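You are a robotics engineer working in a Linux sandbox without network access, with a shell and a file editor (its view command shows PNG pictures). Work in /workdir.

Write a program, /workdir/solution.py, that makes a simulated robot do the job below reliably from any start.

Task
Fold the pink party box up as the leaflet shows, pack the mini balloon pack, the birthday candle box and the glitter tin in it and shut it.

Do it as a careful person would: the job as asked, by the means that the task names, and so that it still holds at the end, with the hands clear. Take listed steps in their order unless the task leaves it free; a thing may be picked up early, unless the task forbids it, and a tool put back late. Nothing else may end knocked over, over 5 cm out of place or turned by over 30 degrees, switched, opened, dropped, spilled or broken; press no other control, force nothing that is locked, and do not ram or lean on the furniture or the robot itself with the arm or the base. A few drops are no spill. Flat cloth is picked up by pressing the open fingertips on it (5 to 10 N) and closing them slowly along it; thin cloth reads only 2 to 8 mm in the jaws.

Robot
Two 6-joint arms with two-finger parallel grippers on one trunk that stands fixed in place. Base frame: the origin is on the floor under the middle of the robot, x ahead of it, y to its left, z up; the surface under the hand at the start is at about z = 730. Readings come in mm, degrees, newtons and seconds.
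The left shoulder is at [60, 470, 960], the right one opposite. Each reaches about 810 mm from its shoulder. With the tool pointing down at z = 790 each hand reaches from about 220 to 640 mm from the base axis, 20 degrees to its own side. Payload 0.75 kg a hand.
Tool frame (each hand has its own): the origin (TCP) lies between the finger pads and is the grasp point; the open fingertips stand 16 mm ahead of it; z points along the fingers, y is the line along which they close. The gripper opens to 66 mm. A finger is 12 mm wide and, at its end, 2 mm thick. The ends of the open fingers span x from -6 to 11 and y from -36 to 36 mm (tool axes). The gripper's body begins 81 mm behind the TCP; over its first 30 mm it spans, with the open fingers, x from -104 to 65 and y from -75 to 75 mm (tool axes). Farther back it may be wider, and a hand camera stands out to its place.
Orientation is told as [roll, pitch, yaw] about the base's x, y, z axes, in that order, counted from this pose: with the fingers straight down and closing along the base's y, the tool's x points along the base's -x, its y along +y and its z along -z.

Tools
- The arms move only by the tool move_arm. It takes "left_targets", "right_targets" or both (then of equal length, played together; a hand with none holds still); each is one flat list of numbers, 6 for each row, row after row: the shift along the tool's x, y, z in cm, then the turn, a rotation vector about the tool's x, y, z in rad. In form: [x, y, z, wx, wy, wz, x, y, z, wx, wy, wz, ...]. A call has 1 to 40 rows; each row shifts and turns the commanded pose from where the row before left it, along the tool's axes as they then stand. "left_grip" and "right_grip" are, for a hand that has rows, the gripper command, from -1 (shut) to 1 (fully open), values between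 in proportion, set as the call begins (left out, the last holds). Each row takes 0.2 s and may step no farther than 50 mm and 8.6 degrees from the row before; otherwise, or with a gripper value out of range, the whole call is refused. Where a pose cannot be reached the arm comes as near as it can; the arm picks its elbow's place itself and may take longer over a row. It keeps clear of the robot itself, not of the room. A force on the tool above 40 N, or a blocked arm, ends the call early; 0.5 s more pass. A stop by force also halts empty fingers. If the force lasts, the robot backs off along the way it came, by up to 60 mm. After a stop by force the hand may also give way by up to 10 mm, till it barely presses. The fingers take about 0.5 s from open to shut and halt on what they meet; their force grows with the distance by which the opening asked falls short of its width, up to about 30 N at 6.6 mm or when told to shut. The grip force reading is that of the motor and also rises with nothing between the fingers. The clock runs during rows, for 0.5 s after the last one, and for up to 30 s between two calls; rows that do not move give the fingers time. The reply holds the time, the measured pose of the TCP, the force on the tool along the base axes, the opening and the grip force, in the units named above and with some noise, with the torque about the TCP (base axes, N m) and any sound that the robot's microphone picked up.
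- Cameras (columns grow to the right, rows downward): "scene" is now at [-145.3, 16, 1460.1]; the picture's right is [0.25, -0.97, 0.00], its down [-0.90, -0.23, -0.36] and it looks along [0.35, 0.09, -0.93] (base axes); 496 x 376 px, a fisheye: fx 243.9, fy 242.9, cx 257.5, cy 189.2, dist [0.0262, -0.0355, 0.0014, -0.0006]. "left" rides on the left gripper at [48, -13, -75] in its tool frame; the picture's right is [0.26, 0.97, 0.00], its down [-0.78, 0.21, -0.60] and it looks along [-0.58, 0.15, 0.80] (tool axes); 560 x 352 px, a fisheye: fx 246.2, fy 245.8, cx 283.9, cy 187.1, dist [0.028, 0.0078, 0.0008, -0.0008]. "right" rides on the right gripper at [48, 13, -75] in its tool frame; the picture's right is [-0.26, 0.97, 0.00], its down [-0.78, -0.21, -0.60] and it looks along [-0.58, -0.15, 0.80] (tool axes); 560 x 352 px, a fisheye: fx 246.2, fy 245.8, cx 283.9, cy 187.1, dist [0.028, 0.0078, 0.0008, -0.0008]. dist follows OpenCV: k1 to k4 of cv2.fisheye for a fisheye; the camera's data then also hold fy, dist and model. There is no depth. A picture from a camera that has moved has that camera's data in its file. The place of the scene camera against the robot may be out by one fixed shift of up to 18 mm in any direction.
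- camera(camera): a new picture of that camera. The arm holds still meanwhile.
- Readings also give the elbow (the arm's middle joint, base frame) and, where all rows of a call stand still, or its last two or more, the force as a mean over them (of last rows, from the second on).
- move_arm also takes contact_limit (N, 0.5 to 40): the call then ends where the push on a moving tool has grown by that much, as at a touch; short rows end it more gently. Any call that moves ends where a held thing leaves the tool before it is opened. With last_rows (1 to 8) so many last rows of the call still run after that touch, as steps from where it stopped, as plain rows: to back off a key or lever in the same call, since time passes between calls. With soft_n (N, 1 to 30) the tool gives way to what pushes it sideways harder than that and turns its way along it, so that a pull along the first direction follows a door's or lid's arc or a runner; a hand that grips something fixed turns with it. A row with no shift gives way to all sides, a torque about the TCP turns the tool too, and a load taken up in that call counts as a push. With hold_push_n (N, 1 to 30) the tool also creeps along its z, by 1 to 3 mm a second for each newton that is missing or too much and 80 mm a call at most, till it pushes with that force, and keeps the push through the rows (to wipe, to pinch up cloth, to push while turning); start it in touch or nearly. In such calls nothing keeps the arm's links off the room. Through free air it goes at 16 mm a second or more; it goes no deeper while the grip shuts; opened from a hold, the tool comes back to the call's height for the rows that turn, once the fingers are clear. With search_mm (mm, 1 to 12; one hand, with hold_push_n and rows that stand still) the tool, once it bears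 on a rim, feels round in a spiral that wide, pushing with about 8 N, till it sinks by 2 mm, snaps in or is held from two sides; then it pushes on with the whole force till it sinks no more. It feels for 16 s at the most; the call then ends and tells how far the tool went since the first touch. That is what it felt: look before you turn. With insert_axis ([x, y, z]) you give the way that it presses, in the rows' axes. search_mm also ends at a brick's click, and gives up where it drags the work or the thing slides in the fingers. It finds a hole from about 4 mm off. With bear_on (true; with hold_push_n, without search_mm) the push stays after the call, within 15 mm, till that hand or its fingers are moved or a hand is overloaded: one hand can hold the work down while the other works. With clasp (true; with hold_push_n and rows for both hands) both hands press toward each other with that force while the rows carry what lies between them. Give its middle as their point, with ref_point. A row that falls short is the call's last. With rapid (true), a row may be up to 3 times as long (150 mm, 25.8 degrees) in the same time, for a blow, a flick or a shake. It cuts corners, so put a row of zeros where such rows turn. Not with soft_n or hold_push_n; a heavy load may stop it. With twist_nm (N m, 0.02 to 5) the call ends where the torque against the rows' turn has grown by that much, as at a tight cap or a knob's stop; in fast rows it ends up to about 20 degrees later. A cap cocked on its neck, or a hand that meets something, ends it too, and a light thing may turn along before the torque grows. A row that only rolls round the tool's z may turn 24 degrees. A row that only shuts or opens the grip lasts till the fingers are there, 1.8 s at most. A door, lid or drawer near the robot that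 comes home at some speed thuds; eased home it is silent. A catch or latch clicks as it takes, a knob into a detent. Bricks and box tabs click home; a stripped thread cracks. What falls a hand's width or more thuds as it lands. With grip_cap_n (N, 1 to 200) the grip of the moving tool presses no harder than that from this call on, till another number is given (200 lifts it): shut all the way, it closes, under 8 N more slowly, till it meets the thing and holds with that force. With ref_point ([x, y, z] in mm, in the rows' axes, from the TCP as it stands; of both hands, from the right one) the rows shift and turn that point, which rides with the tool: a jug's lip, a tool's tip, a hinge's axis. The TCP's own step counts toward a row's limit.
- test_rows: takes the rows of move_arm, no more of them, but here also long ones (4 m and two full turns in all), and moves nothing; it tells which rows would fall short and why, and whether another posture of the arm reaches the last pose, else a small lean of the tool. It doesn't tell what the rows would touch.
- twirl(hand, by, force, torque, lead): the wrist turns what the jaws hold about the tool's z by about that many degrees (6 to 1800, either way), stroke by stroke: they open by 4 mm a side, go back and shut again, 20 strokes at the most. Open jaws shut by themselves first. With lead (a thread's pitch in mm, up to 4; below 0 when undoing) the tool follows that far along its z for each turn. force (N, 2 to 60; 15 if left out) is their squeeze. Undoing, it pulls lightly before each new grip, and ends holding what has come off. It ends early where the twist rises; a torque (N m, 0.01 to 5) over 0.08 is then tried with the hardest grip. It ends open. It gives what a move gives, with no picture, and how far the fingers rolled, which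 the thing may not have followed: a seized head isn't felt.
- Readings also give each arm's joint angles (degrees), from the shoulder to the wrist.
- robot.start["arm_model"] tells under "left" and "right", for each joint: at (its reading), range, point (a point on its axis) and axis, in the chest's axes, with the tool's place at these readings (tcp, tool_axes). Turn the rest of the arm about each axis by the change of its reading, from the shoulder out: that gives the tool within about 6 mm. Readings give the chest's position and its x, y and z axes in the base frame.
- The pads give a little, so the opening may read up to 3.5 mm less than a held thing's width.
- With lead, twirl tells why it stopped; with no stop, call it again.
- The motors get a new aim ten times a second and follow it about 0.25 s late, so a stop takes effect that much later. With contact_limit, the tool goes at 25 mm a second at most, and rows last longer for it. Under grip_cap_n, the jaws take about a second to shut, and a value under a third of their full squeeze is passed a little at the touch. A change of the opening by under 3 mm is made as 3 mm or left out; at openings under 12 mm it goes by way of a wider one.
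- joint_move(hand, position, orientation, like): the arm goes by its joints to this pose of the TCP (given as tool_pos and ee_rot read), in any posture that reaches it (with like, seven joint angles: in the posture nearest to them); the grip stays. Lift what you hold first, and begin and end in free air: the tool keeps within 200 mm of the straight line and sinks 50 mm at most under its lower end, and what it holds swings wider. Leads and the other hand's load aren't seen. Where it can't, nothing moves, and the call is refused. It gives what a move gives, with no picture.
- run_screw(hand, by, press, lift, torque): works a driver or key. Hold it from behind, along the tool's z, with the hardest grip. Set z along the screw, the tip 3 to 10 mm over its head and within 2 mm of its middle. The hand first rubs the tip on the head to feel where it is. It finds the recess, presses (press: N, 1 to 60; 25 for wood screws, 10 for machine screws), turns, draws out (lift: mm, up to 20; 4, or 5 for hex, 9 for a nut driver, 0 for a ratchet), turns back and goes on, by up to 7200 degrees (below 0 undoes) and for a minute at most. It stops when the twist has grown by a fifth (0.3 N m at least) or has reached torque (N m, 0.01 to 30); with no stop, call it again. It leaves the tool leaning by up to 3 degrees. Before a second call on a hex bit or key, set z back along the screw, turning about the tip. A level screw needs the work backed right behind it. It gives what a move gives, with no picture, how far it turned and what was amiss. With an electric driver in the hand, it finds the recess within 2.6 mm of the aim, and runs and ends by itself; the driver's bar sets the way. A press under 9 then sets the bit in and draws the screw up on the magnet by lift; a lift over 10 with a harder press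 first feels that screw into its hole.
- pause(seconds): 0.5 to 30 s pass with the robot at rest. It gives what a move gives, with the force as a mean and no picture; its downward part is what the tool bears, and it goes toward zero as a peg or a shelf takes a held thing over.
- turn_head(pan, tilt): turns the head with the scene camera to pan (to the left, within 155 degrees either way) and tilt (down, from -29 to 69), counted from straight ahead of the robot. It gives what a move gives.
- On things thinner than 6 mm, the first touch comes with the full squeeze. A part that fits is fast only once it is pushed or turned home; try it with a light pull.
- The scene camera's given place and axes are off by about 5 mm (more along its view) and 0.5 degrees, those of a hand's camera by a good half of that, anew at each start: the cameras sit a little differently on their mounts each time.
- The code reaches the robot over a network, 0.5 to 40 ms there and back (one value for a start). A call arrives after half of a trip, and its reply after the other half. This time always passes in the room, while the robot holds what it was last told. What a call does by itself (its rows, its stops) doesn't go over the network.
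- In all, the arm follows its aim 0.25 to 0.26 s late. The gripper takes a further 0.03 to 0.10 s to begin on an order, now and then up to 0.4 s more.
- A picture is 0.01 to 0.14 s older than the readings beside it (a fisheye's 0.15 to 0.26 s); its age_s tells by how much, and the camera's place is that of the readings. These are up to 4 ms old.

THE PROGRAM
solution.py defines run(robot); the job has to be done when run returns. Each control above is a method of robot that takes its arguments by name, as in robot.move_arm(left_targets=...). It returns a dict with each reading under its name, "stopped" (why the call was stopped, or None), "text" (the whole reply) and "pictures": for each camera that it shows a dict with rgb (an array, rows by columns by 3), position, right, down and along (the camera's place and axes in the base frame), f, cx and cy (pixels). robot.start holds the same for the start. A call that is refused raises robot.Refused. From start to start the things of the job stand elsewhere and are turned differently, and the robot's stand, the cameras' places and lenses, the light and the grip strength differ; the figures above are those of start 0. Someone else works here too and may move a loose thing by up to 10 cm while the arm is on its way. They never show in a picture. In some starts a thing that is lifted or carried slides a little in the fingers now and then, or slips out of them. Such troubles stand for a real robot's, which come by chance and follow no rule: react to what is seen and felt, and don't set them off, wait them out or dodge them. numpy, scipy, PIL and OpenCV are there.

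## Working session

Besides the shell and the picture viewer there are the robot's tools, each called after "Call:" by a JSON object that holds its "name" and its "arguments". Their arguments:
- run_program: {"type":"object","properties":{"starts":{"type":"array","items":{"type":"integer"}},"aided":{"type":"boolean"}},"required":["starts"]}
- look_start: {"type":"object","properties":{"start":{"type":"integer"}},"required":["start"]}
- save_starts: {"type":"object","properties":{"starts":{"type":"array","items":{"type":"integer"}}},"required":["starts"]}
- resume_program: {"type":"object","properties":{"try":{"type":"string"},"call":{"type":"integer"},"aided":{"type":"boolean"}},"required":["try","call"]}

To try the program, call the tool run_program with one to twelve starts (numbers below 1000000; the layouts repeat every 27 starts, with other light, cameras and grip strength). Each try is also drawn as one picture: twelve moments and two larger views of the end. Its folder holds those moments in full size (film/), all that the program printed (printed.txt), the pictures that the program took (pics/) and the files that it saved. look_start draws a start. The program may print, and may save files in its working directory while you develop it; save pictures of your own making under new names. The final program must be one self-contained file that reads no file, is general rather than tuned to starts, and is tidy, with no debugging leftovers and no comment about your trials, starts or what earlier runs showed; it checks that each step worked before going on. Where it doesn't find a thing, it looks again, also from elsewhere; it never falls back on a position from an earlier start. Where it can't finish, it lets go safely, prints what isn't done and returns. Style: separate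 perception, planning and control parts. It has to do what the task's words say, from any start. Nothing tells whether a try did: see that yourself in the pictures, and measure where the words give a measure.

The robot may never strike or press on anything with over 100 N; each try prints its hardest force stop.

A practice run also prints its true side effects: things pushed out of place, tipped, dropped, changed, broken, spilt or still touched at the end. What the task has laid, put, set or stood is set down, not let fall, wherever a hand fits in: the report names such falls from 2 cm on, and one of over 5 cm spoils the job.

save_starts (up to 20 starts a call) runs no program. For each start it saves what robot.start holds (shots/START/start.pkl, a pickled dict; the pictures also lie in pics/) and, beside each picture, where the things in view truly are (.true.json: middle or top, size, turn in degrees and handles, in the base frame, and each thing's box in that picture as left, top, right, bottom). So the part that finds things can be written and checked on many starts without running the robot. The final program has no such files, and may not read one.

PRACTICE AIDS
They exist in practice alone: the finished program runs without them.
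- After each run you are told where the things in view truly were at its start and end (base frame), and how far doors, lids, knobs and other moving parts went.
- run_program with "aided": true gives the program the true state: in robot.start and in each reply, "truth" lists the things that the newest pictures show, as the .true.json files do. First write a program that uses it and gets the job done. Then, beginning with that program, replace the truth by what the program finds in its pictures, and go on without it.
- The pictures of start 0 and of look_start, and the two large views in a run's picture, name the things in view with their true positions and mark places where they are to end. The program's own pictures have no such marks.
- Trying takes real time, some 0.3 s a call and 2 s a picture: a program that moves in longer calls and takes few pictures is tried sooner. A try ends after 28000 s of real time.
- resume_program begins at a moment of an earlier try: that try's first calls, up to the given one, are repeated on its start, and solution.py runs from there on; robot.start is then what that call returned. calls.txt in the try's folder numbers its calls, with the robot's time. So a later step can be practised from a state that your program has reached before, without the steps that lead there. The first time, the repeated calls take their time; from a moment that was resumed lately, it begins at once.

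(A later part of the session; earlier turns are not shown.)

```bash
cd /workdir; ls; wc -l src/*.py dev/*.py; cat solution.py
```

```text
dev
dry.sh
log.pkl
pics
runs
shots
solution.py
src
start0
v
   78 src/box.py
  196 src/control.py
   92 src/geom.py
   83 src/kinematics.py
   39 src/plan.py
   46 dev/base.py
   37 dev/cal1.py
   33 dev/cal2.py
   35 dev/cal3.py
   17 dev/cam.py
   43 dev/clear.py
   37 dev/e17.py
   28 dev/e20.py
   15 dev/e21.py
   21 dev/e22.py
  101 dev/exp.py
   55 dev/fit0.py
   71 dev/flat.py
   17 dev/geo.py
   24 dev/kin.py
   16 dev/opt.py
   18 dev/over.py
  111 dev/prims.py
   12 dev/rect.py
   52 dev/rig.py
   14 dev/sheet.py
    9 dev/t1.py
   18 dev/t10.py
   27 dev/t11.py
    4 dev/t12.py
   22 dev/t14.py
   11 dev/t15.py
   16 dev/t16.py
    8 dev/t17.py
   18 dev/t18.py
    7 dev/t2.py
   16 dev/t3.py
   12 dev/t4.py
   16 dev/t5.py
   12 dev/t6.py
   13 dev/t7.py
   26 dev/t8.py
   13 dev/t9.py
   12 dev/tips.py
 1551 total
import sys,time; sys.path.insert(0,'/workdir/dev')
from prims import *
def run(robot):
    g=Rig(robot); L,R=g.left,g.right; g.shot('scene'); n='front wall'; g.assume((356,207,24),**{n:60})
    at=pinch_flap(g,L,n,30,Y,r=20)
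    at=roll_over(g,L,at(85),(285,208,6))
    g.move(L,[at((400,205,0),88)],speed=70)
    g.move(L,[L.goal,L.goal,backed(L.goal,70)],gap=50); g.shot('scene'); g.show('off',L,n,'back wall','lid')
```

```bash
cd /workdir; cat src/geom.py src/kinematics.py src/control.py
```

```text
import numpy as np
import cv2
from scipy.ndimage import map_coordinates
from scipy.optimize import least_squares
from scipy.spatial.transform import Rotation

# ---------------------------------------------------------------------------
# Geometry. Lengths are in mm, angles in degrees, poses are 4 x 4 matrices.
# ---------------------------------------------------------------------------

X, Y, Z = np.eye(3)
FINGERS_DOWN = np.diag([-1.0, 1.0, -1.0])


class Trouble(Exception):
    """A step did not work out."""


def unit(v):
    v = np.asarray(v, float)
    return v / (np.linalg.norm(v, axis=-1, keepdims=True) + 1e-12)


def turn(axis, angle):
    x, y, z = unit(axis)
    k = np.array([[0, -z, y], [z, 0, -x], [-y, x, 0]])
    a = np.radians(angle)
    return np.eye(3) + np.sin(a) * k + (1 - np.cos(a)) * k @ k


def from_rotvec(v):
    return turn(v, np.linalg.norm(v))


def to_rotvec(r):
    return np.degrees(cv2.Rodrigues(np.ascontiguousarray(r))[0].ravel())


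def pose(position=(0, 0, 0), rotation=None):
    t = np.eye(4)
    t[:3, 3] = position
    if rotation is not None:
        t[:3, :3] = rotation
    return t


def inverse(t):
    return pose(-t[:3, :3].T @ t[:3, 3], t[:3, :3].T)


def apply(t, points):
    return np.asarray(points, float) @ t[:3, :3].T + t[:3, 3]


def hinge(point, axis, angle):
    r = turn(axis, angle)
    return pose(np.asarray(point, float) - r @ point, r)


def raised(hand, height):
    return pose(height * Z) @ hand


def backed(hand, distance):
    return hand @ pose(-distance * Z)


def blend(a, b, f):
    r = a[:3, :3] @ from_rotvec(f * to_rotvec(a[:3, :3].T @ b[:3, :3]))
    return pose(a[:3, 3] + f * (b[:3, 3] - a[:3, 3]), r)


def gap_between(a, b):
    """Distance and angle between two poses."""
    return (np.linalg.norm(a[:3, 3] - b[:3, 3]),
            np.linalg.norm(to_rotvec(a[:3, :3].T @ b[:3, :3])))


def from_rpy(rpy):
    return Rotation.from_euler("xyz", rpy, degrees=True).as_matrix() @ FINGERS_DOWN


def to_rpy(r):
    return Rotation.from_matrix(r @ FINGERS_DOWN).as_euler("xyz", degrees=True)


def heading(t):
    return np.degrees(np.arctan2(t[1, 0], t[0, 0]))


def wrap(angle, period=360.0):
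    return (angle + period / 2) % period - period / 2
from geom import *

# ---------------------------------------------------------------------------
# Arm model
# ---------------------------------------------------------------------------

JOINTS = [0, 1, 3, 4, 5, 6]
LINK_MASS = (0.8, 0.32, 0.41, 0.12, 0.75)


class Chain:
    """The joints of one arm as the motors know them."""

    def __init__(self, start, side):
        model = start["arm_model"][side]
        chest = np.array(start["chest position"], float) * Z
        self.home = np.array(model["at"], float)[JOINTS]
        self.limits = np.array(model["range"], float)[JOINTS]
        self.points = np.array(model["point"], float)[JOINTS] + chest
        self.axes = unit(np.array(model["axis"], float)[JOINTS])
        axes = Rotation.from_matrix(np.array(model["tool_axes"]).T).as_matrix()
        self.tool = pose(np.array(model["tcp"]) + chest, axes)
        self.cross = np.array([np.cross(np.eye(3), a) for a in self.axes])
        self.cross2 = self.cross @ self.cross

    def links(self, q):
        """Tool pose, joint points and joint axes."""
        a = np.radians(q - self.home)[:, None, None]
        turns = np.eye(3) + np.sin(a) * self.cross + (1 - np.cos(a)) * self.cross2
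        r, t = np.eye(3), np.zeros(3)
        points, axes = np.empty((6, 3)), np.empty((6, 3))
        for i in range(6):
            points[i], axes[i] = r @ self.points[i] + t, r @ self.axes[i]
            r = r @ turns[i]
            t = points[i] - r @ self.points[i]
        return pose(t, r) @ self.tool, points, axes

    def forward(self, q):
        return self.links(q)[0]

    def solve(self, target, q):
        """Joint angles near q for a tool pose, or None."""
        q = np.array(q, float)
        for _ in range(30):
            tool, points, axes = self.links(q)
            shift = target[:3, 3] - tool[:3, 3]
            spin = to_rotvec(target[:3, :3] @ tool[:3, :3].T)
            if np.abs(shift).max() < 0.01 and np.abs(spin).max() < 0.005:
                return q
            jacobian = np.vstack([np.radians(np.cross(axes, tool[:3, 3] - points).T), axes.T])
            step = np.linalg.solve(jacobian.T @ jacobian + 1e-6 * np.eye(6), jacobian.T @ np.r_[shift, spin])
            q += step * min(1.0, 25.0 / np.abs(step).max())
        return None

    def posture(self, target):
        """Joint angles for a tool pose with the elbow up and the wrist bent forward, or None."""
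        wrist = apply(target, apply(inverse(self.tool), self.points[4])) - self.points[1]
        swing = np.degrees(np.arctan2(wrist[1], wrist[0])) * self.axes[0, 2]
        home = self.points[4] - self.points[1]
        q = self.home.copy()
        q[0] += swing - np.degrees(np.arctan2(home[1], home[0])) * self.axes[0, 2]
        q[1:5] = 30, 90, 0, 60
        q[5] += wrap(to_rotvec(self.forward(q)[:3, :3].T @ target[:3, :3])[2])
        q = self.solve(target, q)
        if q is None:
            return None
        if wrap(q[4]) < 0:
            q[3:] = q[3] + 180, -q[4], q[5] + 180
        return wrap(q)

    def within(self, q, margin=2.0):
        return bool((q > self.limits[:, 0] + margin).all() and (q < self.limits[:, 1] - margin).all())

    def load(self, q, force=(0, 0, 0), point=(0, 0, 0)):
        """Torque about each joint (N m) of the arm's weight and of a force on a point of the tool."""
        tool, p, axes = self.links(q)
        centres = [(p[1] + p[2]) / 2, (p[2] + p[3]) / 2, (p[3] + p[4]) / 2,
                   p[4] + 45 * tool[:3, 2], apply(tool, [-10, 0, -100])]
        torque = (np.cross(apply(tool, point) - p, force) * axes).sum(1)
        for link, (mass, centre) in enumerate(zip(LINK_MASS, centres), 1):
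            lever = centre - p[:link + 1]
            torque[:link + 1] += 9.81 * mass * (lever[:, 0] * axes[:link + 1, 1] - lever[:, 1] * axes[:link + 1, 0])
        return torque / 1000
from kinematics import *

# ---------------------------------------------------------------------------
# Control. A hand's pose is that of the point between the ends of its fingers.
# ---------------------------------------------------------------------------

TIP = pose([2.5, 0, 16])
OPENING = 66.0
SAG = np.array([0.15, 0.152, 0.135, 0.85, 0.85, 0.85])
DEAD_BAND = np.array([0.27, 0.0, 0.48, 0.18, 0.16, 0.38])
DEAD_BAND_BY_LOAD = np.array([0.0, 0.093, 0.0, 0.0, 0.0, 0.0])
PUSH_GAIN = 1.3
ROW_TIME = 0.2
JOINT_STEP = 10.0


def camera_mount(side):
    m = 1 if side == "left" else -1
    axes = np.array([[0.2560 * m, 0.9667, 0], [-0.7757, 0.2054 * m, -0.5968], [-0.5769, 0.1528 * m, 0.8024]])
    return pose([48, -13 * m, -75], Rotation.from_matrix(axes.T).as_matrix())


class Arm:
    """One arm: its calibration, its state and the rows that drive it."""

    def __init__(self, start, side):
        self.side = side
        self.chain = Chain(start, side)
        self.mount = camera_mount(side)
        self.errors = np.zeros(15)
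        self.joints = self.chain.home.copy()
        self.read(start)
        self.resync()

    def hand_at(self, q, errors=None):
        """True hand pose for joint readings. Errors: joint zeros, shoulder shift, camera shift and turn."""
        e = self.errors if errors is None else errors
        return pose(e[6:9]) @ self.chain.forward(q + e[:6]) @ TIP

    def camera_at(self, q, errors=None):
        e = self.errors if errors is None else errors
        mount = pose(e[9:12], from_rotvec(e[12:15])) @ pose(rotation=self.mount[:3, :3])
        return self.hand_at(q, e) @ inverse(TIP) @ pose(self.mount[:3, 3]) @ mount

    def joints_for(self, hand, seed=None):
        """Joint readings for a hand pose, next to the seed if one is given; None if out of reach."""
        tool = pose(-self.errors[6:9]) @ hand @ inverse(TIP)
        q = self.chain.posture(tool) if seed is None else self.chain.solve(tool, seed + self.errors[:6])
        if q is None or not self.chain.within(q - self.errors[:6]):
            return None
        return q - self.errors[:6]

    @property
    def hand(self):
        return self.hand_at(self.joints)

    @property
    def goal(self):
        return self.hand_at(self.aim)

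    def read(self, reply):
        s = self.side
        self.reading = pose(reply[s + "_tool_pos"], from_rpy(reply[s + "_ee_rot"]))
        rough = np.array(reply[s + "_joint angles"], float)[JOINTS]
        fine = self.chain.solve(self.reading, rough)
        self.joints = rough if fine is None or np.abs(fine - rough).max() > 1 else fine
        self.gap = reply[s + "_finger_gap"]
        self.force = np.array(reply.get(s + "_mean force", reply[s + "_contact_force"]), float)

    def resync(self):
        """The robot has set its command so that the arm stays; how exactly is not known."""
        self.command = self.chain.forward(self.joints - SAG * self.chain.load(self.joints))
        self.command_known = False
        self.aim = self.joints.copy()
        self.lead = np.zeros(6)
        self.trim = np.zeros(6)
        self.push, self.push_point = np.zeros(3), np.zeros(3)

    def drive(self, q):
        """The row that takes the joints to q, given their sag and their friction."""
        self.lead = np.clip(self.lead + (q - self.aim) / 0.15, -1, 1)
        self.aim = q
        weight, load = self.chain.load(q), self.chain.load(q, -PUSH_GAIN * self.push, apply(TIP, self.push_point))
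        if self.push.any():
            self.lead[1] = np.sign(weight - load)[1]
        band = DEAD_BAND + DEAD_BAND_BY_LOAD * np.abs(weight)
        return self.row_to(self.chain.forward(q + self.trim - SAG * load + band * self.lead))

    def row_to(self, command):
        step = inverse(self.command) @ command
        self.command = command
        return [*(step[:3, 3] / 10), *np.radians(to_rotvec(step[:3, :3]))]


class Body:
    """Both arms, moved by hand poses in the base frame."""

    def __init__(self, robot):
        self.robot = robot
        self.left, self.right = Arm(robot.start, "left"), Arm(robot.start, "right")
        self.heard = ""

    def take(self, reply):
        self.left.read(reply)
        self.right.read(reply)
        self.heard += reply.get("text", "")
        return reply

    def wake(self, arm):
        """Makes the commanded pose known; the hand has to be in free air."""
        q = arm.joints
        command = arm.chain.forward(q - SAG * arm.chain.load(q))
        self.take(self.robot.joint_move(hand=arm.side, position=command[:3, 3].tolist(),
                                        orientation=to_rpy(command[:3, :3]).tolist()))
        arm.resync()
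        arm.command, arm.command_known, arm.aim = command, True, q

    def play(self, arm, path, gap=None, still=0, **options):
        """Runs through joint positions, a row each. Returns why it stopped early, or None."""
        path = list(path) + [path[-1]] * still
        if gap is not None:
            options[arm.side + "_grip"] = float(np.clip(2 * gap / OPENING - 1, -1, 1))
        for first in range(0, len(path), 40):
            rows = [float(v) for q in path[first:first + 40] for v in arm.drive(q)]
            reply = self.take(self.robot.move_arm(**{arm.side + "_targets": rows}, **options))
            if reply["stopped"] or "out of reach" in reply["text"]:
                arm.resync()
                return reply["stopped"] or "out of reach"
        return None

    @staticmethod
    def line(arm, *poses, speed=110, spin=30):
        """Joint positions along straight lines through the poses."""
        path, here = [arm.aim], arm.goal
        for target in poses:
            distance, angle = gap_between(here, target)
            rows = max(1, int(np.ceil(max(distance / speed, angle / spin) / ROW_TIME)))
            while True:
                part = [path[-1]]
                for row in range(1, rows + 1):
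                    part.append(arm.joints_for(blend(here, target, row / rows), part[-1]))
                    if part[-1] is None:
                        raise Trouble(f"the {arm.side} arm does not reach {np.round(target[:3, 3])}")
                if np.abs(np.diff(part, axis=0)).max() < JOINT_STEP or rows > 60:
                    break
                rows += 1 + rows // 2
            path += part[1:]
            here = target
        return path[1:]

    def move(self, arm, poses, speed=110, spin=30, **options):
        return self.play(arm, self.line(arm, *poses, speed=speed, spin=spin), **options)

    def swing(self, arm, target, **options):
        """To a pose by the joints, in free air."""
        if not arm.command_known:
            self.wake(arm)
        end = arm.joints_for(target)
        if end is None:
            raise Trouble(f"the {arm.side} arm does not reach {np.round(target[:3, 3])}")
        probe = [arm.chain.forward(q) for q in np.linspace(arm.aim, end, 11)]
        distance, angle = 10 * np.max([gap_between(a, b) for a, b in zip(probe, probe[1:])], axis=0)
        rows = int(np.ceil(max(distance / 35, angle / 6.8, np.abs(end - arm.aim).max() / 8, 1)))
        arm.trim[:] = 0
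        return self.play(arm, np.linspace(arm.aim, end, rows + 1)[1:], **options)

    def grip(self, arm, gap, still=2, **options):
        return self.play(arm, [arm.aim], gap=gap, still=still, **options)

    def glide(self, arm, target, away=9 * Z, **options):
        """Comes to a pose exactly: no joint turns back on the last stretch, and the error on the way is taken up."""
        end = arm.joints_for(target, arm.aim)
        near = None if end is None else arm.joints_for(pose(away) @ target, end)
        if near is None:
            raise Trouble(f"the {arm.side} arm does not reach {np.round(target[:3, 3])}")
        step = np.where(near < end, -1, 1) * np.maximum(np.abs(near - end), 0.4)
        stopped = self.play(arm, self.line(arm, arm.hand_at(end + 2.5 * step)) + [end + 1.7 * step, end + step], **options)
        if stopped:
            return stopped
        arm.trim += np.clip(arm.aim - arm.joints, -1, 1)
        return self.play(arm, [end + step / 2, end], **options)

    def press(self, arm, contact, force, point=(0, 0, 0)):
        """Comes down on a surface and bears on it. Returns how much higher the surface was than thought."""
        self.glide(arm, contact)
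        arm.push, arm.push_point = -force * Z, np.array(point, float)
        self.play(arm, [arm.aim])
        height = (apply(arm.hand, point) - apply(contact, point))[2]
        if abs(height) > 0.7:
            self.move(arm, [raised(contact, height)])
        return height

    def let_up(self, arm, poses, **options):
        """Stops pushing and moves on."""
        arm.push = np.zeros(3)
        return self.move(arm, poses, **options)
```

```bash
cd /workdir; cat src/box.py src/plan.py
```

```text
from geom import *

# ---------------------------------------------------------------------------
# The box. Its frame lies on the table under the middle of the floor, with x
# towards the lid. Outlines and creases are those of the flat blank.
# ---------------------------------------------------------------------------

TABLE = 730.0
CARD = 3.0
LEFT, RIGHT = 1, -1
SIDE_NAME = {LEFT: "left", RIGHT: "right"}


class Panel:
    """A piece of card. `crease` is a point of its crease, `out` points from there across the panel."""

    def __init__(self, parent, crease, out, outline):
        self.parent = parent
        self.crease = np.array([*crease, CARD / 2])
        self.out = np.array([*out, 0.0])
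        self.axis = np.cross(self.out, Z)
        self.outline = np.array(outline, float)
        self.length = ((self.outline - self.crease[:2]) @ self.out[:2]).max()


def both_halves(half):
    return half + [(x, -y) for x, y in reversed(half) if y]


def cut_panels():
    panels = {
        "floor": Panel(None, (0, 0), (1, 0), both_halves([(-51.5, 83.3), (51.5, 83.3)])),
        "front wall": Panel("floor", (-51.5, 0), (-1, 0), both_halves(
            [(-98, 0), (-101, 7), (-107.3, 10), (-107.3, 80), (-51.5, 80)])),
        "back wall": Panel("floor", (51.5, 0), (1, 0), both_halves([(51.5, 80), (106.4, 80)])),
        "lid": Panel("back wall", (106.4, 0), (1, 0), both_halves([(106.4, 72), (206.2, 72)])),
        "tuck flap": Panel("lid", (206.2, 0), (1, 0), both_halves(
            [(206.2, 67.7), (235, 67.7), (243, 66), (249.4, 61.8), (253.7, 55.3), (255.2, 47.7)])),
    }
    ear = [(54.5, 80), (54.5, 127.7), (89.5, 127.7), (104.5, 100), (104.5, 80)]
    for m, side in SIDE_NAME.items():
        for name, parent, y, outline in (
                ("front ear", "front wall", 80, [(-x, y) for x, y in ear]),
                ("back ear", "back wall", 80, ear),
                ("outer wall", "floor", 83.3, [(-53, 83.3), (-53, 138.3), (53, 138.3), (53, 83.3)]),
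                ("wall top", side + " outer wall", 138.3, [(-49.3, 138.3), (-49.3, 145), (49.3, 145), (49.3, 138.3)]),
                ("inner wall", side + " wall top", 145, [(-49.3, 145), (-46.3, 199), (46.3, 199), (49.3, 145)]),
                ("lid wing", "lid", 72, [(109, 72), (122.7, 98.5), (135, 108.2), (152, 118.3), (184, 118.3), (199, 72)])):
            panels[f"{side} {name}"] = Panel(parent, (0, m * y), (0, m), [(x, m * y) for x, y in outline])
    return panels


PANELS = cut_panels()


class Box:
    """Where the box stands and how far each crease is folded."""

    def __init__(self, x, y, yaw, angles=None, tilt=np.eye(4)):
        self.place = np.array([x, y, yaw], float)
        self.tilt = tilt
        self.angles = {name: 0.0 for name in PANELS if name != "floor"}
        self.angles.update(angles or {})

    @property
    def frame(self):
        return pose([*self.place[:2], TABLE], turn(Z, self.place[2])) @ self.tilt

    def folded(self, changes):
        return Box(*self.place, {**self.angles, **changes}, self.tilt)

    def frames(self):
        """For each panel, the pose that takes points of the flat blank to the room."""
        frames = {"floor": self.frame}
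        for name, angle in self.angles.items():
            panel = PANELS[name]
            frames[name] = frames[panel.parent] @ hinge(panel.crease, panel.axis, angle)
        return frames
from box import *

# ---------------------------------------------------------------------------
# Planning: hand poses for the moves that fold the box
# ---------------------------------------------------------------------------


def hand_pose(point, pointing, camera):
    """The fingers point along `pointing`; the small camera is on the side of `camera`."""
    z = unit(pointing)
    y = unit(np.cross(z, camera))
    return pose(point, np.column_stack([np.cross(y, z), y, z]))


def lean(tilt, toward):
    """Downward, tilted towards a heading."""
    return turn(Z, toward) @ turn(Y, -tilt) @ -Z


def edge_lift(box, name, along, camera, inset):
    """One fingertip presses inside the crease, the other stands at the flap's edge; the hand rolls about the first."""
    panel = PANELS[name]
    pivot = panel.crease - panel.out * inset + panel.axis * along + CARD / 2 * Z

    def at(roll, height, gap):
        return box.frame @ pose(pivot + height * Z, turn(panel.axis, roll)) @ hand_pose(panel.out * gap / 2, -Z, camera)
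    return at


def hold_down(box, side, x=0.0, y=115.0, tilt=35.0):
    """Shut fingers on a flat side flap, coming from that side."""
    return box.frame @ hand_pose([x, side * y, CARD], lean(tilt, -90 * side), -Z)


def edge_point(box, name, along):
    """A point of the outer lower edge of a flap, in the box's frame."""
    panel = PANELS[name]
    flat = panel.crease + panel.out * panel.length + panel.axis * along - CARD / 2 * Z
    return apply(inverse(box.frame) @ box.frames()[name], flat)
```

```bash
cd /workdir; cat dev/rig.py dev/prims.py; cat dry.sh
```

```text
import sys; sys.path[:0]=['/workdir/dev','/workdir/src']
from exp import Logged,CAL,Fake,shots,readlog
from control import *
from plan import *
import clear
def short(n): return ''.join(w[0] for w in n.split()) if ' ' in n else n
class Rig(Body):
    """start-9 calibration + true state"""
    def __init__(s,robot,resumed=False):
        s.dry=isinstance(robot,Fake); s.T={}; s.last={}; super().__init__(Logged(robot))
        for a in(s.left,s.right): a.errors=np.array(CAL[a.side],float)
        s.box=None; s.truth(robot.start)
    def take(s,o):
        super().take(o); s.truth(o); s.last=o
        if o.get('stopped'): print('STOP',o['stopped'][:110])
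        t=o.get('text','')
        for w in('click','thud','crack','out of reach'):
            if w in t: print('HEARD',t[max(0,t.find(w)-40):t.find(w)+130].replace('\n',' '))
        return o
    def truth(s,o):
        if 'truth' not in o or (s.dry and s.box): return
        t=o['truth']; t=t['things'] if isinstance(t,dict) else t
        s.T={x['name'].replace('pink party ','').replace('box ',''):x for x in t}
        ang=dict(s.box.angles) if s.box else {}; ang.update({n:x['now'] for n,x in s.T.items() if n in PANELS})
        p=s.T['box']['centre'][:2]+[s.T['box']['yaw']+90] if 'box' in s.T else s.box.place
        N=[n for n in s.T if n in PANELS and 'ear' not in n and 'wing' not in n]
        def res(x):
            F=Box(*x,ang).frames(); return np.concatenate([(apply(F[n],PANELS[n].crease)-s.T[n]['pivot'])[:2] for n in N]+[(x-p)*[1,1,.5]])
        s.box=Box(*least_squares(res,np.array(p,float)).x,ang)
    def press(s,a,c,f,point=(0,0,0)):
        if not s.dry: return super().press(a,c,f,point)
        s.move(a,[c]); return 0
    def glide(s,a,t,away=9*Z,**k):
        return s.move(a,[t],**k) if s.dry else super().glide(a,t,away,**k)
    def shot(s,cam):
        o=s.robot.camera(camera=cam); s.truth(o); A={a.side:a for a in(s.left,s.right)}
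        s.robot.note('shot',cam=cam,hands={n:a.hand for n,a in A.items()},cams={n:a.camera_at(a.joints) for n,a in A.items()},gaps={n:a.gap for n,a in A.items()},joints={n:a.joints for n,a in A.items()},box=(s.box.place,s.box.angles))
    def show(s,lab,a,*names):
        if s.dry: return
        B=s.box.frame; h=inverse(B)@a.hand; f=lambda v,p=1:'['+' '.join('%.*f'%(p,x) for x in v)+']'
        print(lab,f(h[:3,3]),'e',f(B[:3,:3].T@(a.hand-a.goal)[:3,3]),'g%.0f'%a.gap,'F',f(B[:3,:3].T@a.force,0),' '.join('%s=%.0f%s'%(short(n),s.box.angles[n],'' if n in s.T else '?') for n in names),f(s.box.place,0),'t%s'%s.T.get('box',{}).get('tilt'))
    def assume(s,place=None,**k):
        if s.dry: s.box=Box(*(s.box.place if place is None else place),{**s.box.angles,**{n.replace('_',' '):v for n,v in k.items()}})
    def check(s,lab,a,poses,gap,boxes=None,lim=8):
        if not s.dry: return
        out={}; o=s.right if a is s.left else s.left; d=1e9; Q=[]
        for i,h in enumerate(poses):
            for k,v in clear.clearance(boxes[i] if boxes else s.box,h,gap,lim).items(): out[k]=min(v,out.get(k,99))
            q=a.joints_for(h)
            if q is None: print('  NO IK',i); continue
            Q.append(q); d=min(d,clear.between(a,q,gap,o,o.aim,o.gap))
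        print(lab,clear.fmt(out),'| arms %.0f'%d,'| q',np.min(Q,0).round(),np.max(Q,0).round())
from rig import *
def tips(g,a,name):
    P=PANELS[name]; h=inverse(g.box.frame)@a.hand; t=sorted([apply(h,[1.2,s*a.gap/2,0])-P.crease+1.5*Z for s in(1,-1)],key=lambda p:p@P.out)
    return 'A%.1f/%.1f B%.1f/%.1f F%.0f'%(-t[0]@P.out,t[0][2],t[1]@P.out-P.length,t[1][2],a.force[2])
def lift(g,a,name,along,camera,top=50,cap=13,F=20,length=None,v=True,hold=2,theta=0,err=None,inset=None,steps=None):
    P=PANELS[name]; Lg=length or P.length; B=g.box.frame[:3,:3]; out=B@P.out; th=np.radians(theta)
    inset=inset or max(min(9,(65.3-Lg*np.cos(th))*.55),min(16,60-Lg*np.cos(th))); h=Lg*np.sin(th); W=inset+Lg*np.cos(th)-h*.09
    at=edge_lift(g.box,name,along,camera,inset); H=at(-2.65+(err[2] if err is not None else 0),0,65.3); H=H if err is None else pose([err[0],err[1],0])@H; sA=-np.sign(H[:3,1]@out)
    g.check('lift '+name,a,[at(-2,.5,66),at(top,.5,62)],66)
    g.swing(a,raised(H,45+h),gap=66,grip_cap_n=200); z=g.press(a,H,F)
    p1=tips(g,a,name)
    if v and not g.dry: print('land z%.1f'%z,tips(g,a,name))
    a.aim=a.joints.copy(); a.trim[:]=0; a.push_point=np.array([1.2,sA*32,0])
    g.move(a,[pose(out*((65.3-W)/2+1))@a.goal],gap=0,grip_cap_n=cap,still=6)
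    p2=tips(g,a,name)+' g%.1f'%g.last.get('left_gripper_force',0)
    if v and not g.dry: print('pinch',tips(g,a,name),a.gap)
    if not g.dry: W=a.gap
    H=a.hand; pivot=apply(H,[1.2,sA*W/2,0]); a.aim=a.joints.copy(); a.trim[:]=0
    def at(r): return hinge(pivot,B@P.axis,r)@H@pose([0,sA*inset*(np.cos(th)-np.cos(th+np.radians(r*1.1)))/2,0])
    a.push_point=np.array([1.2,sA*W/2,0])
    if not theta: g.move(a,[at(1.1)],still=1)
    if steps:
        out=[p2+' %.1f'%W]
        for r in steps:
            g.move(a,[at(r)],spin=40,grip_cap_n=max(10,cap-3)); h=inverse(g.box.frame)@a.hand
            out.append('%d: %s Y%.1f gap%.1f a%.0f'%(r,tips(g,a,name),h[1,3],a.gap,g.box.angles[name]))
        print(' | '.join(out)); g.move(a,[at(0)]); g.let_up(a,[raised(a.goal,8),raised(a.goal,30)],gap=66,grip_cap_n=200); return
    g.move(a,[at(r) for r in np.linspace(0,top,int(top/6)+2)[1:]],spin=40,still=hold,grip_cap_n=10)
    if err is not None:
        if not g.dry: print(along,cap,np.round(err,1),p1,'|',p2,'|',g.box.angles[name],round(a.gap-W,1))
        g.move(a,[at(0)]); g.let_up(a,[raised(a.goal,8),raised(a.goal,30)],gap=66,grip_cap_n=200); return
    if v and not g.dry: print('roll',tips(g,a,name),a.gap,g.box.angles[name])
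    g.move(a,[at(r) for r in np.linspace(top,top-18,4)[1:]],spin=40); E=a.goal
    g.let_up(a,[raised(E,6),raised(E,14),raised(E,60)],gap=66,grip_cap_n=200); g.assume(**{name:theta+top-15}); g.show('off',a,name)
    if g.box.angles[name]<8: raise Trouble('lift failed')
def along_flap(b,name,along,r,camera):
    P=PANELS[name]; return b.frames()[name]@hand_pose(P.crease+P.out*r+P.axis*along,-P.out,camera)
def pinch_flap(g,a,name,along,camera,phi=85,gap=60,r=12):
    b=g.box; P=PANELS[name]; e=edge_point(b,name,along); d=turn(P.axis,phi)@P.out
    c=P.crease+P.axis*along; c=c+P.out*max(0,(e-c)@P.out+3-gap/2)
    H=b.frame@hand_pose(c+d*r,-d,camera)
    g.check('pf',a,[H],gap)
    g.swing(a,raised(H,70),gap=gap); g.move(a,[H]); g.show('by',a,name)
    g.move(a,[raised(H,1)],gap=0,grip_cap_n=200,still=3); g.show('pinch',a,name); H=raised(H,1)
    c=apply(b.frame,c); ax=b.frame[:3,:3]@P.axis
    return lambda t: hinge(c,ax,t-phi)@H
def sweep(g,a,name,along,camera,states,gap,preload=4,names=(),n=4):
    out=PANELS[name].out; P=[]
    e=edge_point(g.box,name,along)[2]-5
    def at(p): return g.box.frame@hand_pose(p-out*gap/2,-Z,camera)
    p0=edge_point(g.box,name,along)-e*Z
    for b in states: P.append(at(edge_point(b,name,along)-e*Z-preload*out))
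    g.check('sweep '+name,a,P,gap,states)
    g.swing(a,at(p0+8*out+70*Z),gap=gap); g.glide(a,at(p0+8*out)); g.show('by',a,*names)
    for i in range(0,len(P),n): g.move(a,P[i:i+n],speed=70); g.show('sw',a,*names)
    return P[-1]
def hold(g,a,H):
    g.check('hold',a,[H],0); g.swing(a,raised(H,120),gap=0); z=g.press(a,raised(H,4),14); g.show('hold%.1f'%z,a)
def shift(g,a,v,**k): g.let_up(a,[pose(g.box.frame[:3,:3]@np.array(v,float))@a.goal],**k)
def drag(g,a,v):
    H=g.box.frame@hand_pose([40,0,3],-Z,-Y); g.swing(a,raised(H,50),gap=66); g.press(a,H,8)
    g.move(a,[pose(np.r_[v,0])@a.goal],speed=50); g.let_up(a,[raised(a.hand,50)]); g.assume(g.box.place+np.r_[v,0]); g.show('drag',a)

def wait(g,s): g.take(g.robot.pause(seconds=s))
def side_pinch(b,name,m,beta,r,y,up=-1):
    P=PANELS[name]; d=-(np.cos(np.radians(beta))*m*Y+np.sin(np.radians(beta))*P.out)
    return b.frames()[name]@hand_pose(P.crease+P.out*r+m*y*Y,d,up*P.out)
def env(a,q,gap):
    W=clear.cloud(a,q,gap); h=W[:,2]-730
    st=np.hypot(np.maximum(490+.3*h-W[:,0],0),np.maximum(350-W[:,1],0)).min()
    pl=np.hypot(np.maximum(W[:,0]-177,0),np.maximum(W[:,2]-837,0)).min()
    bo=min(np.hypot(np.maximum(W[:,1]+8,0),np.maximum(W[:,2]-756,0)).min(),np.hypot(np.maximum(W[:,1]-8,0),np.maximum(W[:,2]-739,0)).min())
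    return 'stand %.0f plat %.0f board %.0f'%(st,pl,bo)
def tow(g,a,place):
    g.move(a,[Box(*place).frame@inverse(g.box.frame)@a.goal],speed=70,spin=20); g.assume(place)
def prop(b,ph,beta,r,y,under,gap=66):
    bb=b.folded({'back wall':ph}); H=side_pinch(bb,'back wall',1,beta,r,y,1); n=bb.frames()['back wall'][:3,2]
    return pose(n*(gap/2-1.5-under))@H
def back_wall(g,a,places,top=136,hold=8):
    n='back wall'; b=g.box; rest=b.angles[n]
    if rest<28: return
    def at(ph,place): return side_pinch(Box(*place,{n:ph}),n,1,41,45,73,1)
    H=prop(b,rest+2,41,45,73,7); d=b.frames()[n][:3,:3]@np.array([np.sin(np.radians(41)),np.cos(np.radians(41)),0])
    g.check('entry',a,[pose(d*k)@H for k in(0,20,40,60,80)],66)
    g.swing(a,raised(pose(d*85)@H,60),gap=66); g.move(a,[pose(d*85)@H]); g.glide(a,H,away=d*9); g.show('in',a,n)
    g.move(a,[at(46,b.place)],speed=40,gap=0,still=3,grip_cap_n=200); g.show('pinched',a,n,'left back ear','left lid wing','lid')
    if not g.dry and not .5<a.gap<6: return
    p0=b.place
    def place(ph): return p0+(np.array(places)-p0)*np.clip((ph-46)/75,0,1)
    for seg in((46,70),(70,95),(95,120),(120,top)):
        g.move(a,[at(p,place(p)) for p in np.linspace(*seg,5)[1:]],spin=25); g.show('%d'%seg[1],a,n,'left back ear','left lid wing','lid')
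    wait(g,hold); g.show('held',a,n,'lid')
    g.move(a,[at(p,places) for p in np.linspace(top,86,8)[1:]],spin=25); E=a.goal
    g.move(a,[E,E,backed(E,70)],gap=50); g.assume(places,**{n:82}); g.show('off',a,n,'left back ear','left lid wing','lid')

def envs(g,lab,a,poses,gap):
    if not g.dry: return
    E=[[float(x) for x in env(a,a.joints_for(h),gap).split()[1::2]] for h in poses if a.joints_for(h) is not None]
    print('   env',lab,np.min(E,0))
def rel(g,a,n):
    if g.dry: return
    t=g.T.get(n); h=a.hand; s=''
    if t:
        ax=unit(t['axis']); d=np.array(t['centre'])-t['pivot']; out=unit(d-ax*(d@ax)); Rm=np.column_stack([out,-ax,np.cross(out,-ax)])
        s='tip in %s %s abs %.0f'%(n,((h[:3,3]-t['pivot'])@Rm).round(),np.degrees(np.arctan2(out[2],out@np.cross(Z,ax))))+' pivot %s'%t['pivot']
    print(s,'g%.1f'%a.gap,'F',a.force.round(),{short(k):round(g.box.angles[k]) for k in(n,'front wall','left back ear','lid')},'t',g.T.get('box',{}).get('tilt'))


def pitched(x,deg,h=0): return pose(h*Z)@hinge([x,0,0],Y,-deg)
def flap_grip(b,beta=0,up=1,x=-5,y=132): return b.frame@hand_pose([x,-y,1.5],turn(Z,beta)@Y,up*X)
def back_grip(b): return side_pinch(b,'back wall',1,41,45,71,1)
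#!/bin/bash
mkdir -p /tmp/dry; cd /tmp/dry; python3 -c "
import sys; sys.path.insert(0,'/workdir/dev')
import exp,runpy
f=exp.Fake(${1:-9}); runpy.run_path('/workdir/solution.py')['run'](f)
for k,q in f.qs.items():
    if q: print(k,exp.np.min(q,0),exp.np.max(q,0),'max step',abs(exp.np.diff(q,axis=0)).max(0) if len(q)>1 else '')
"
```

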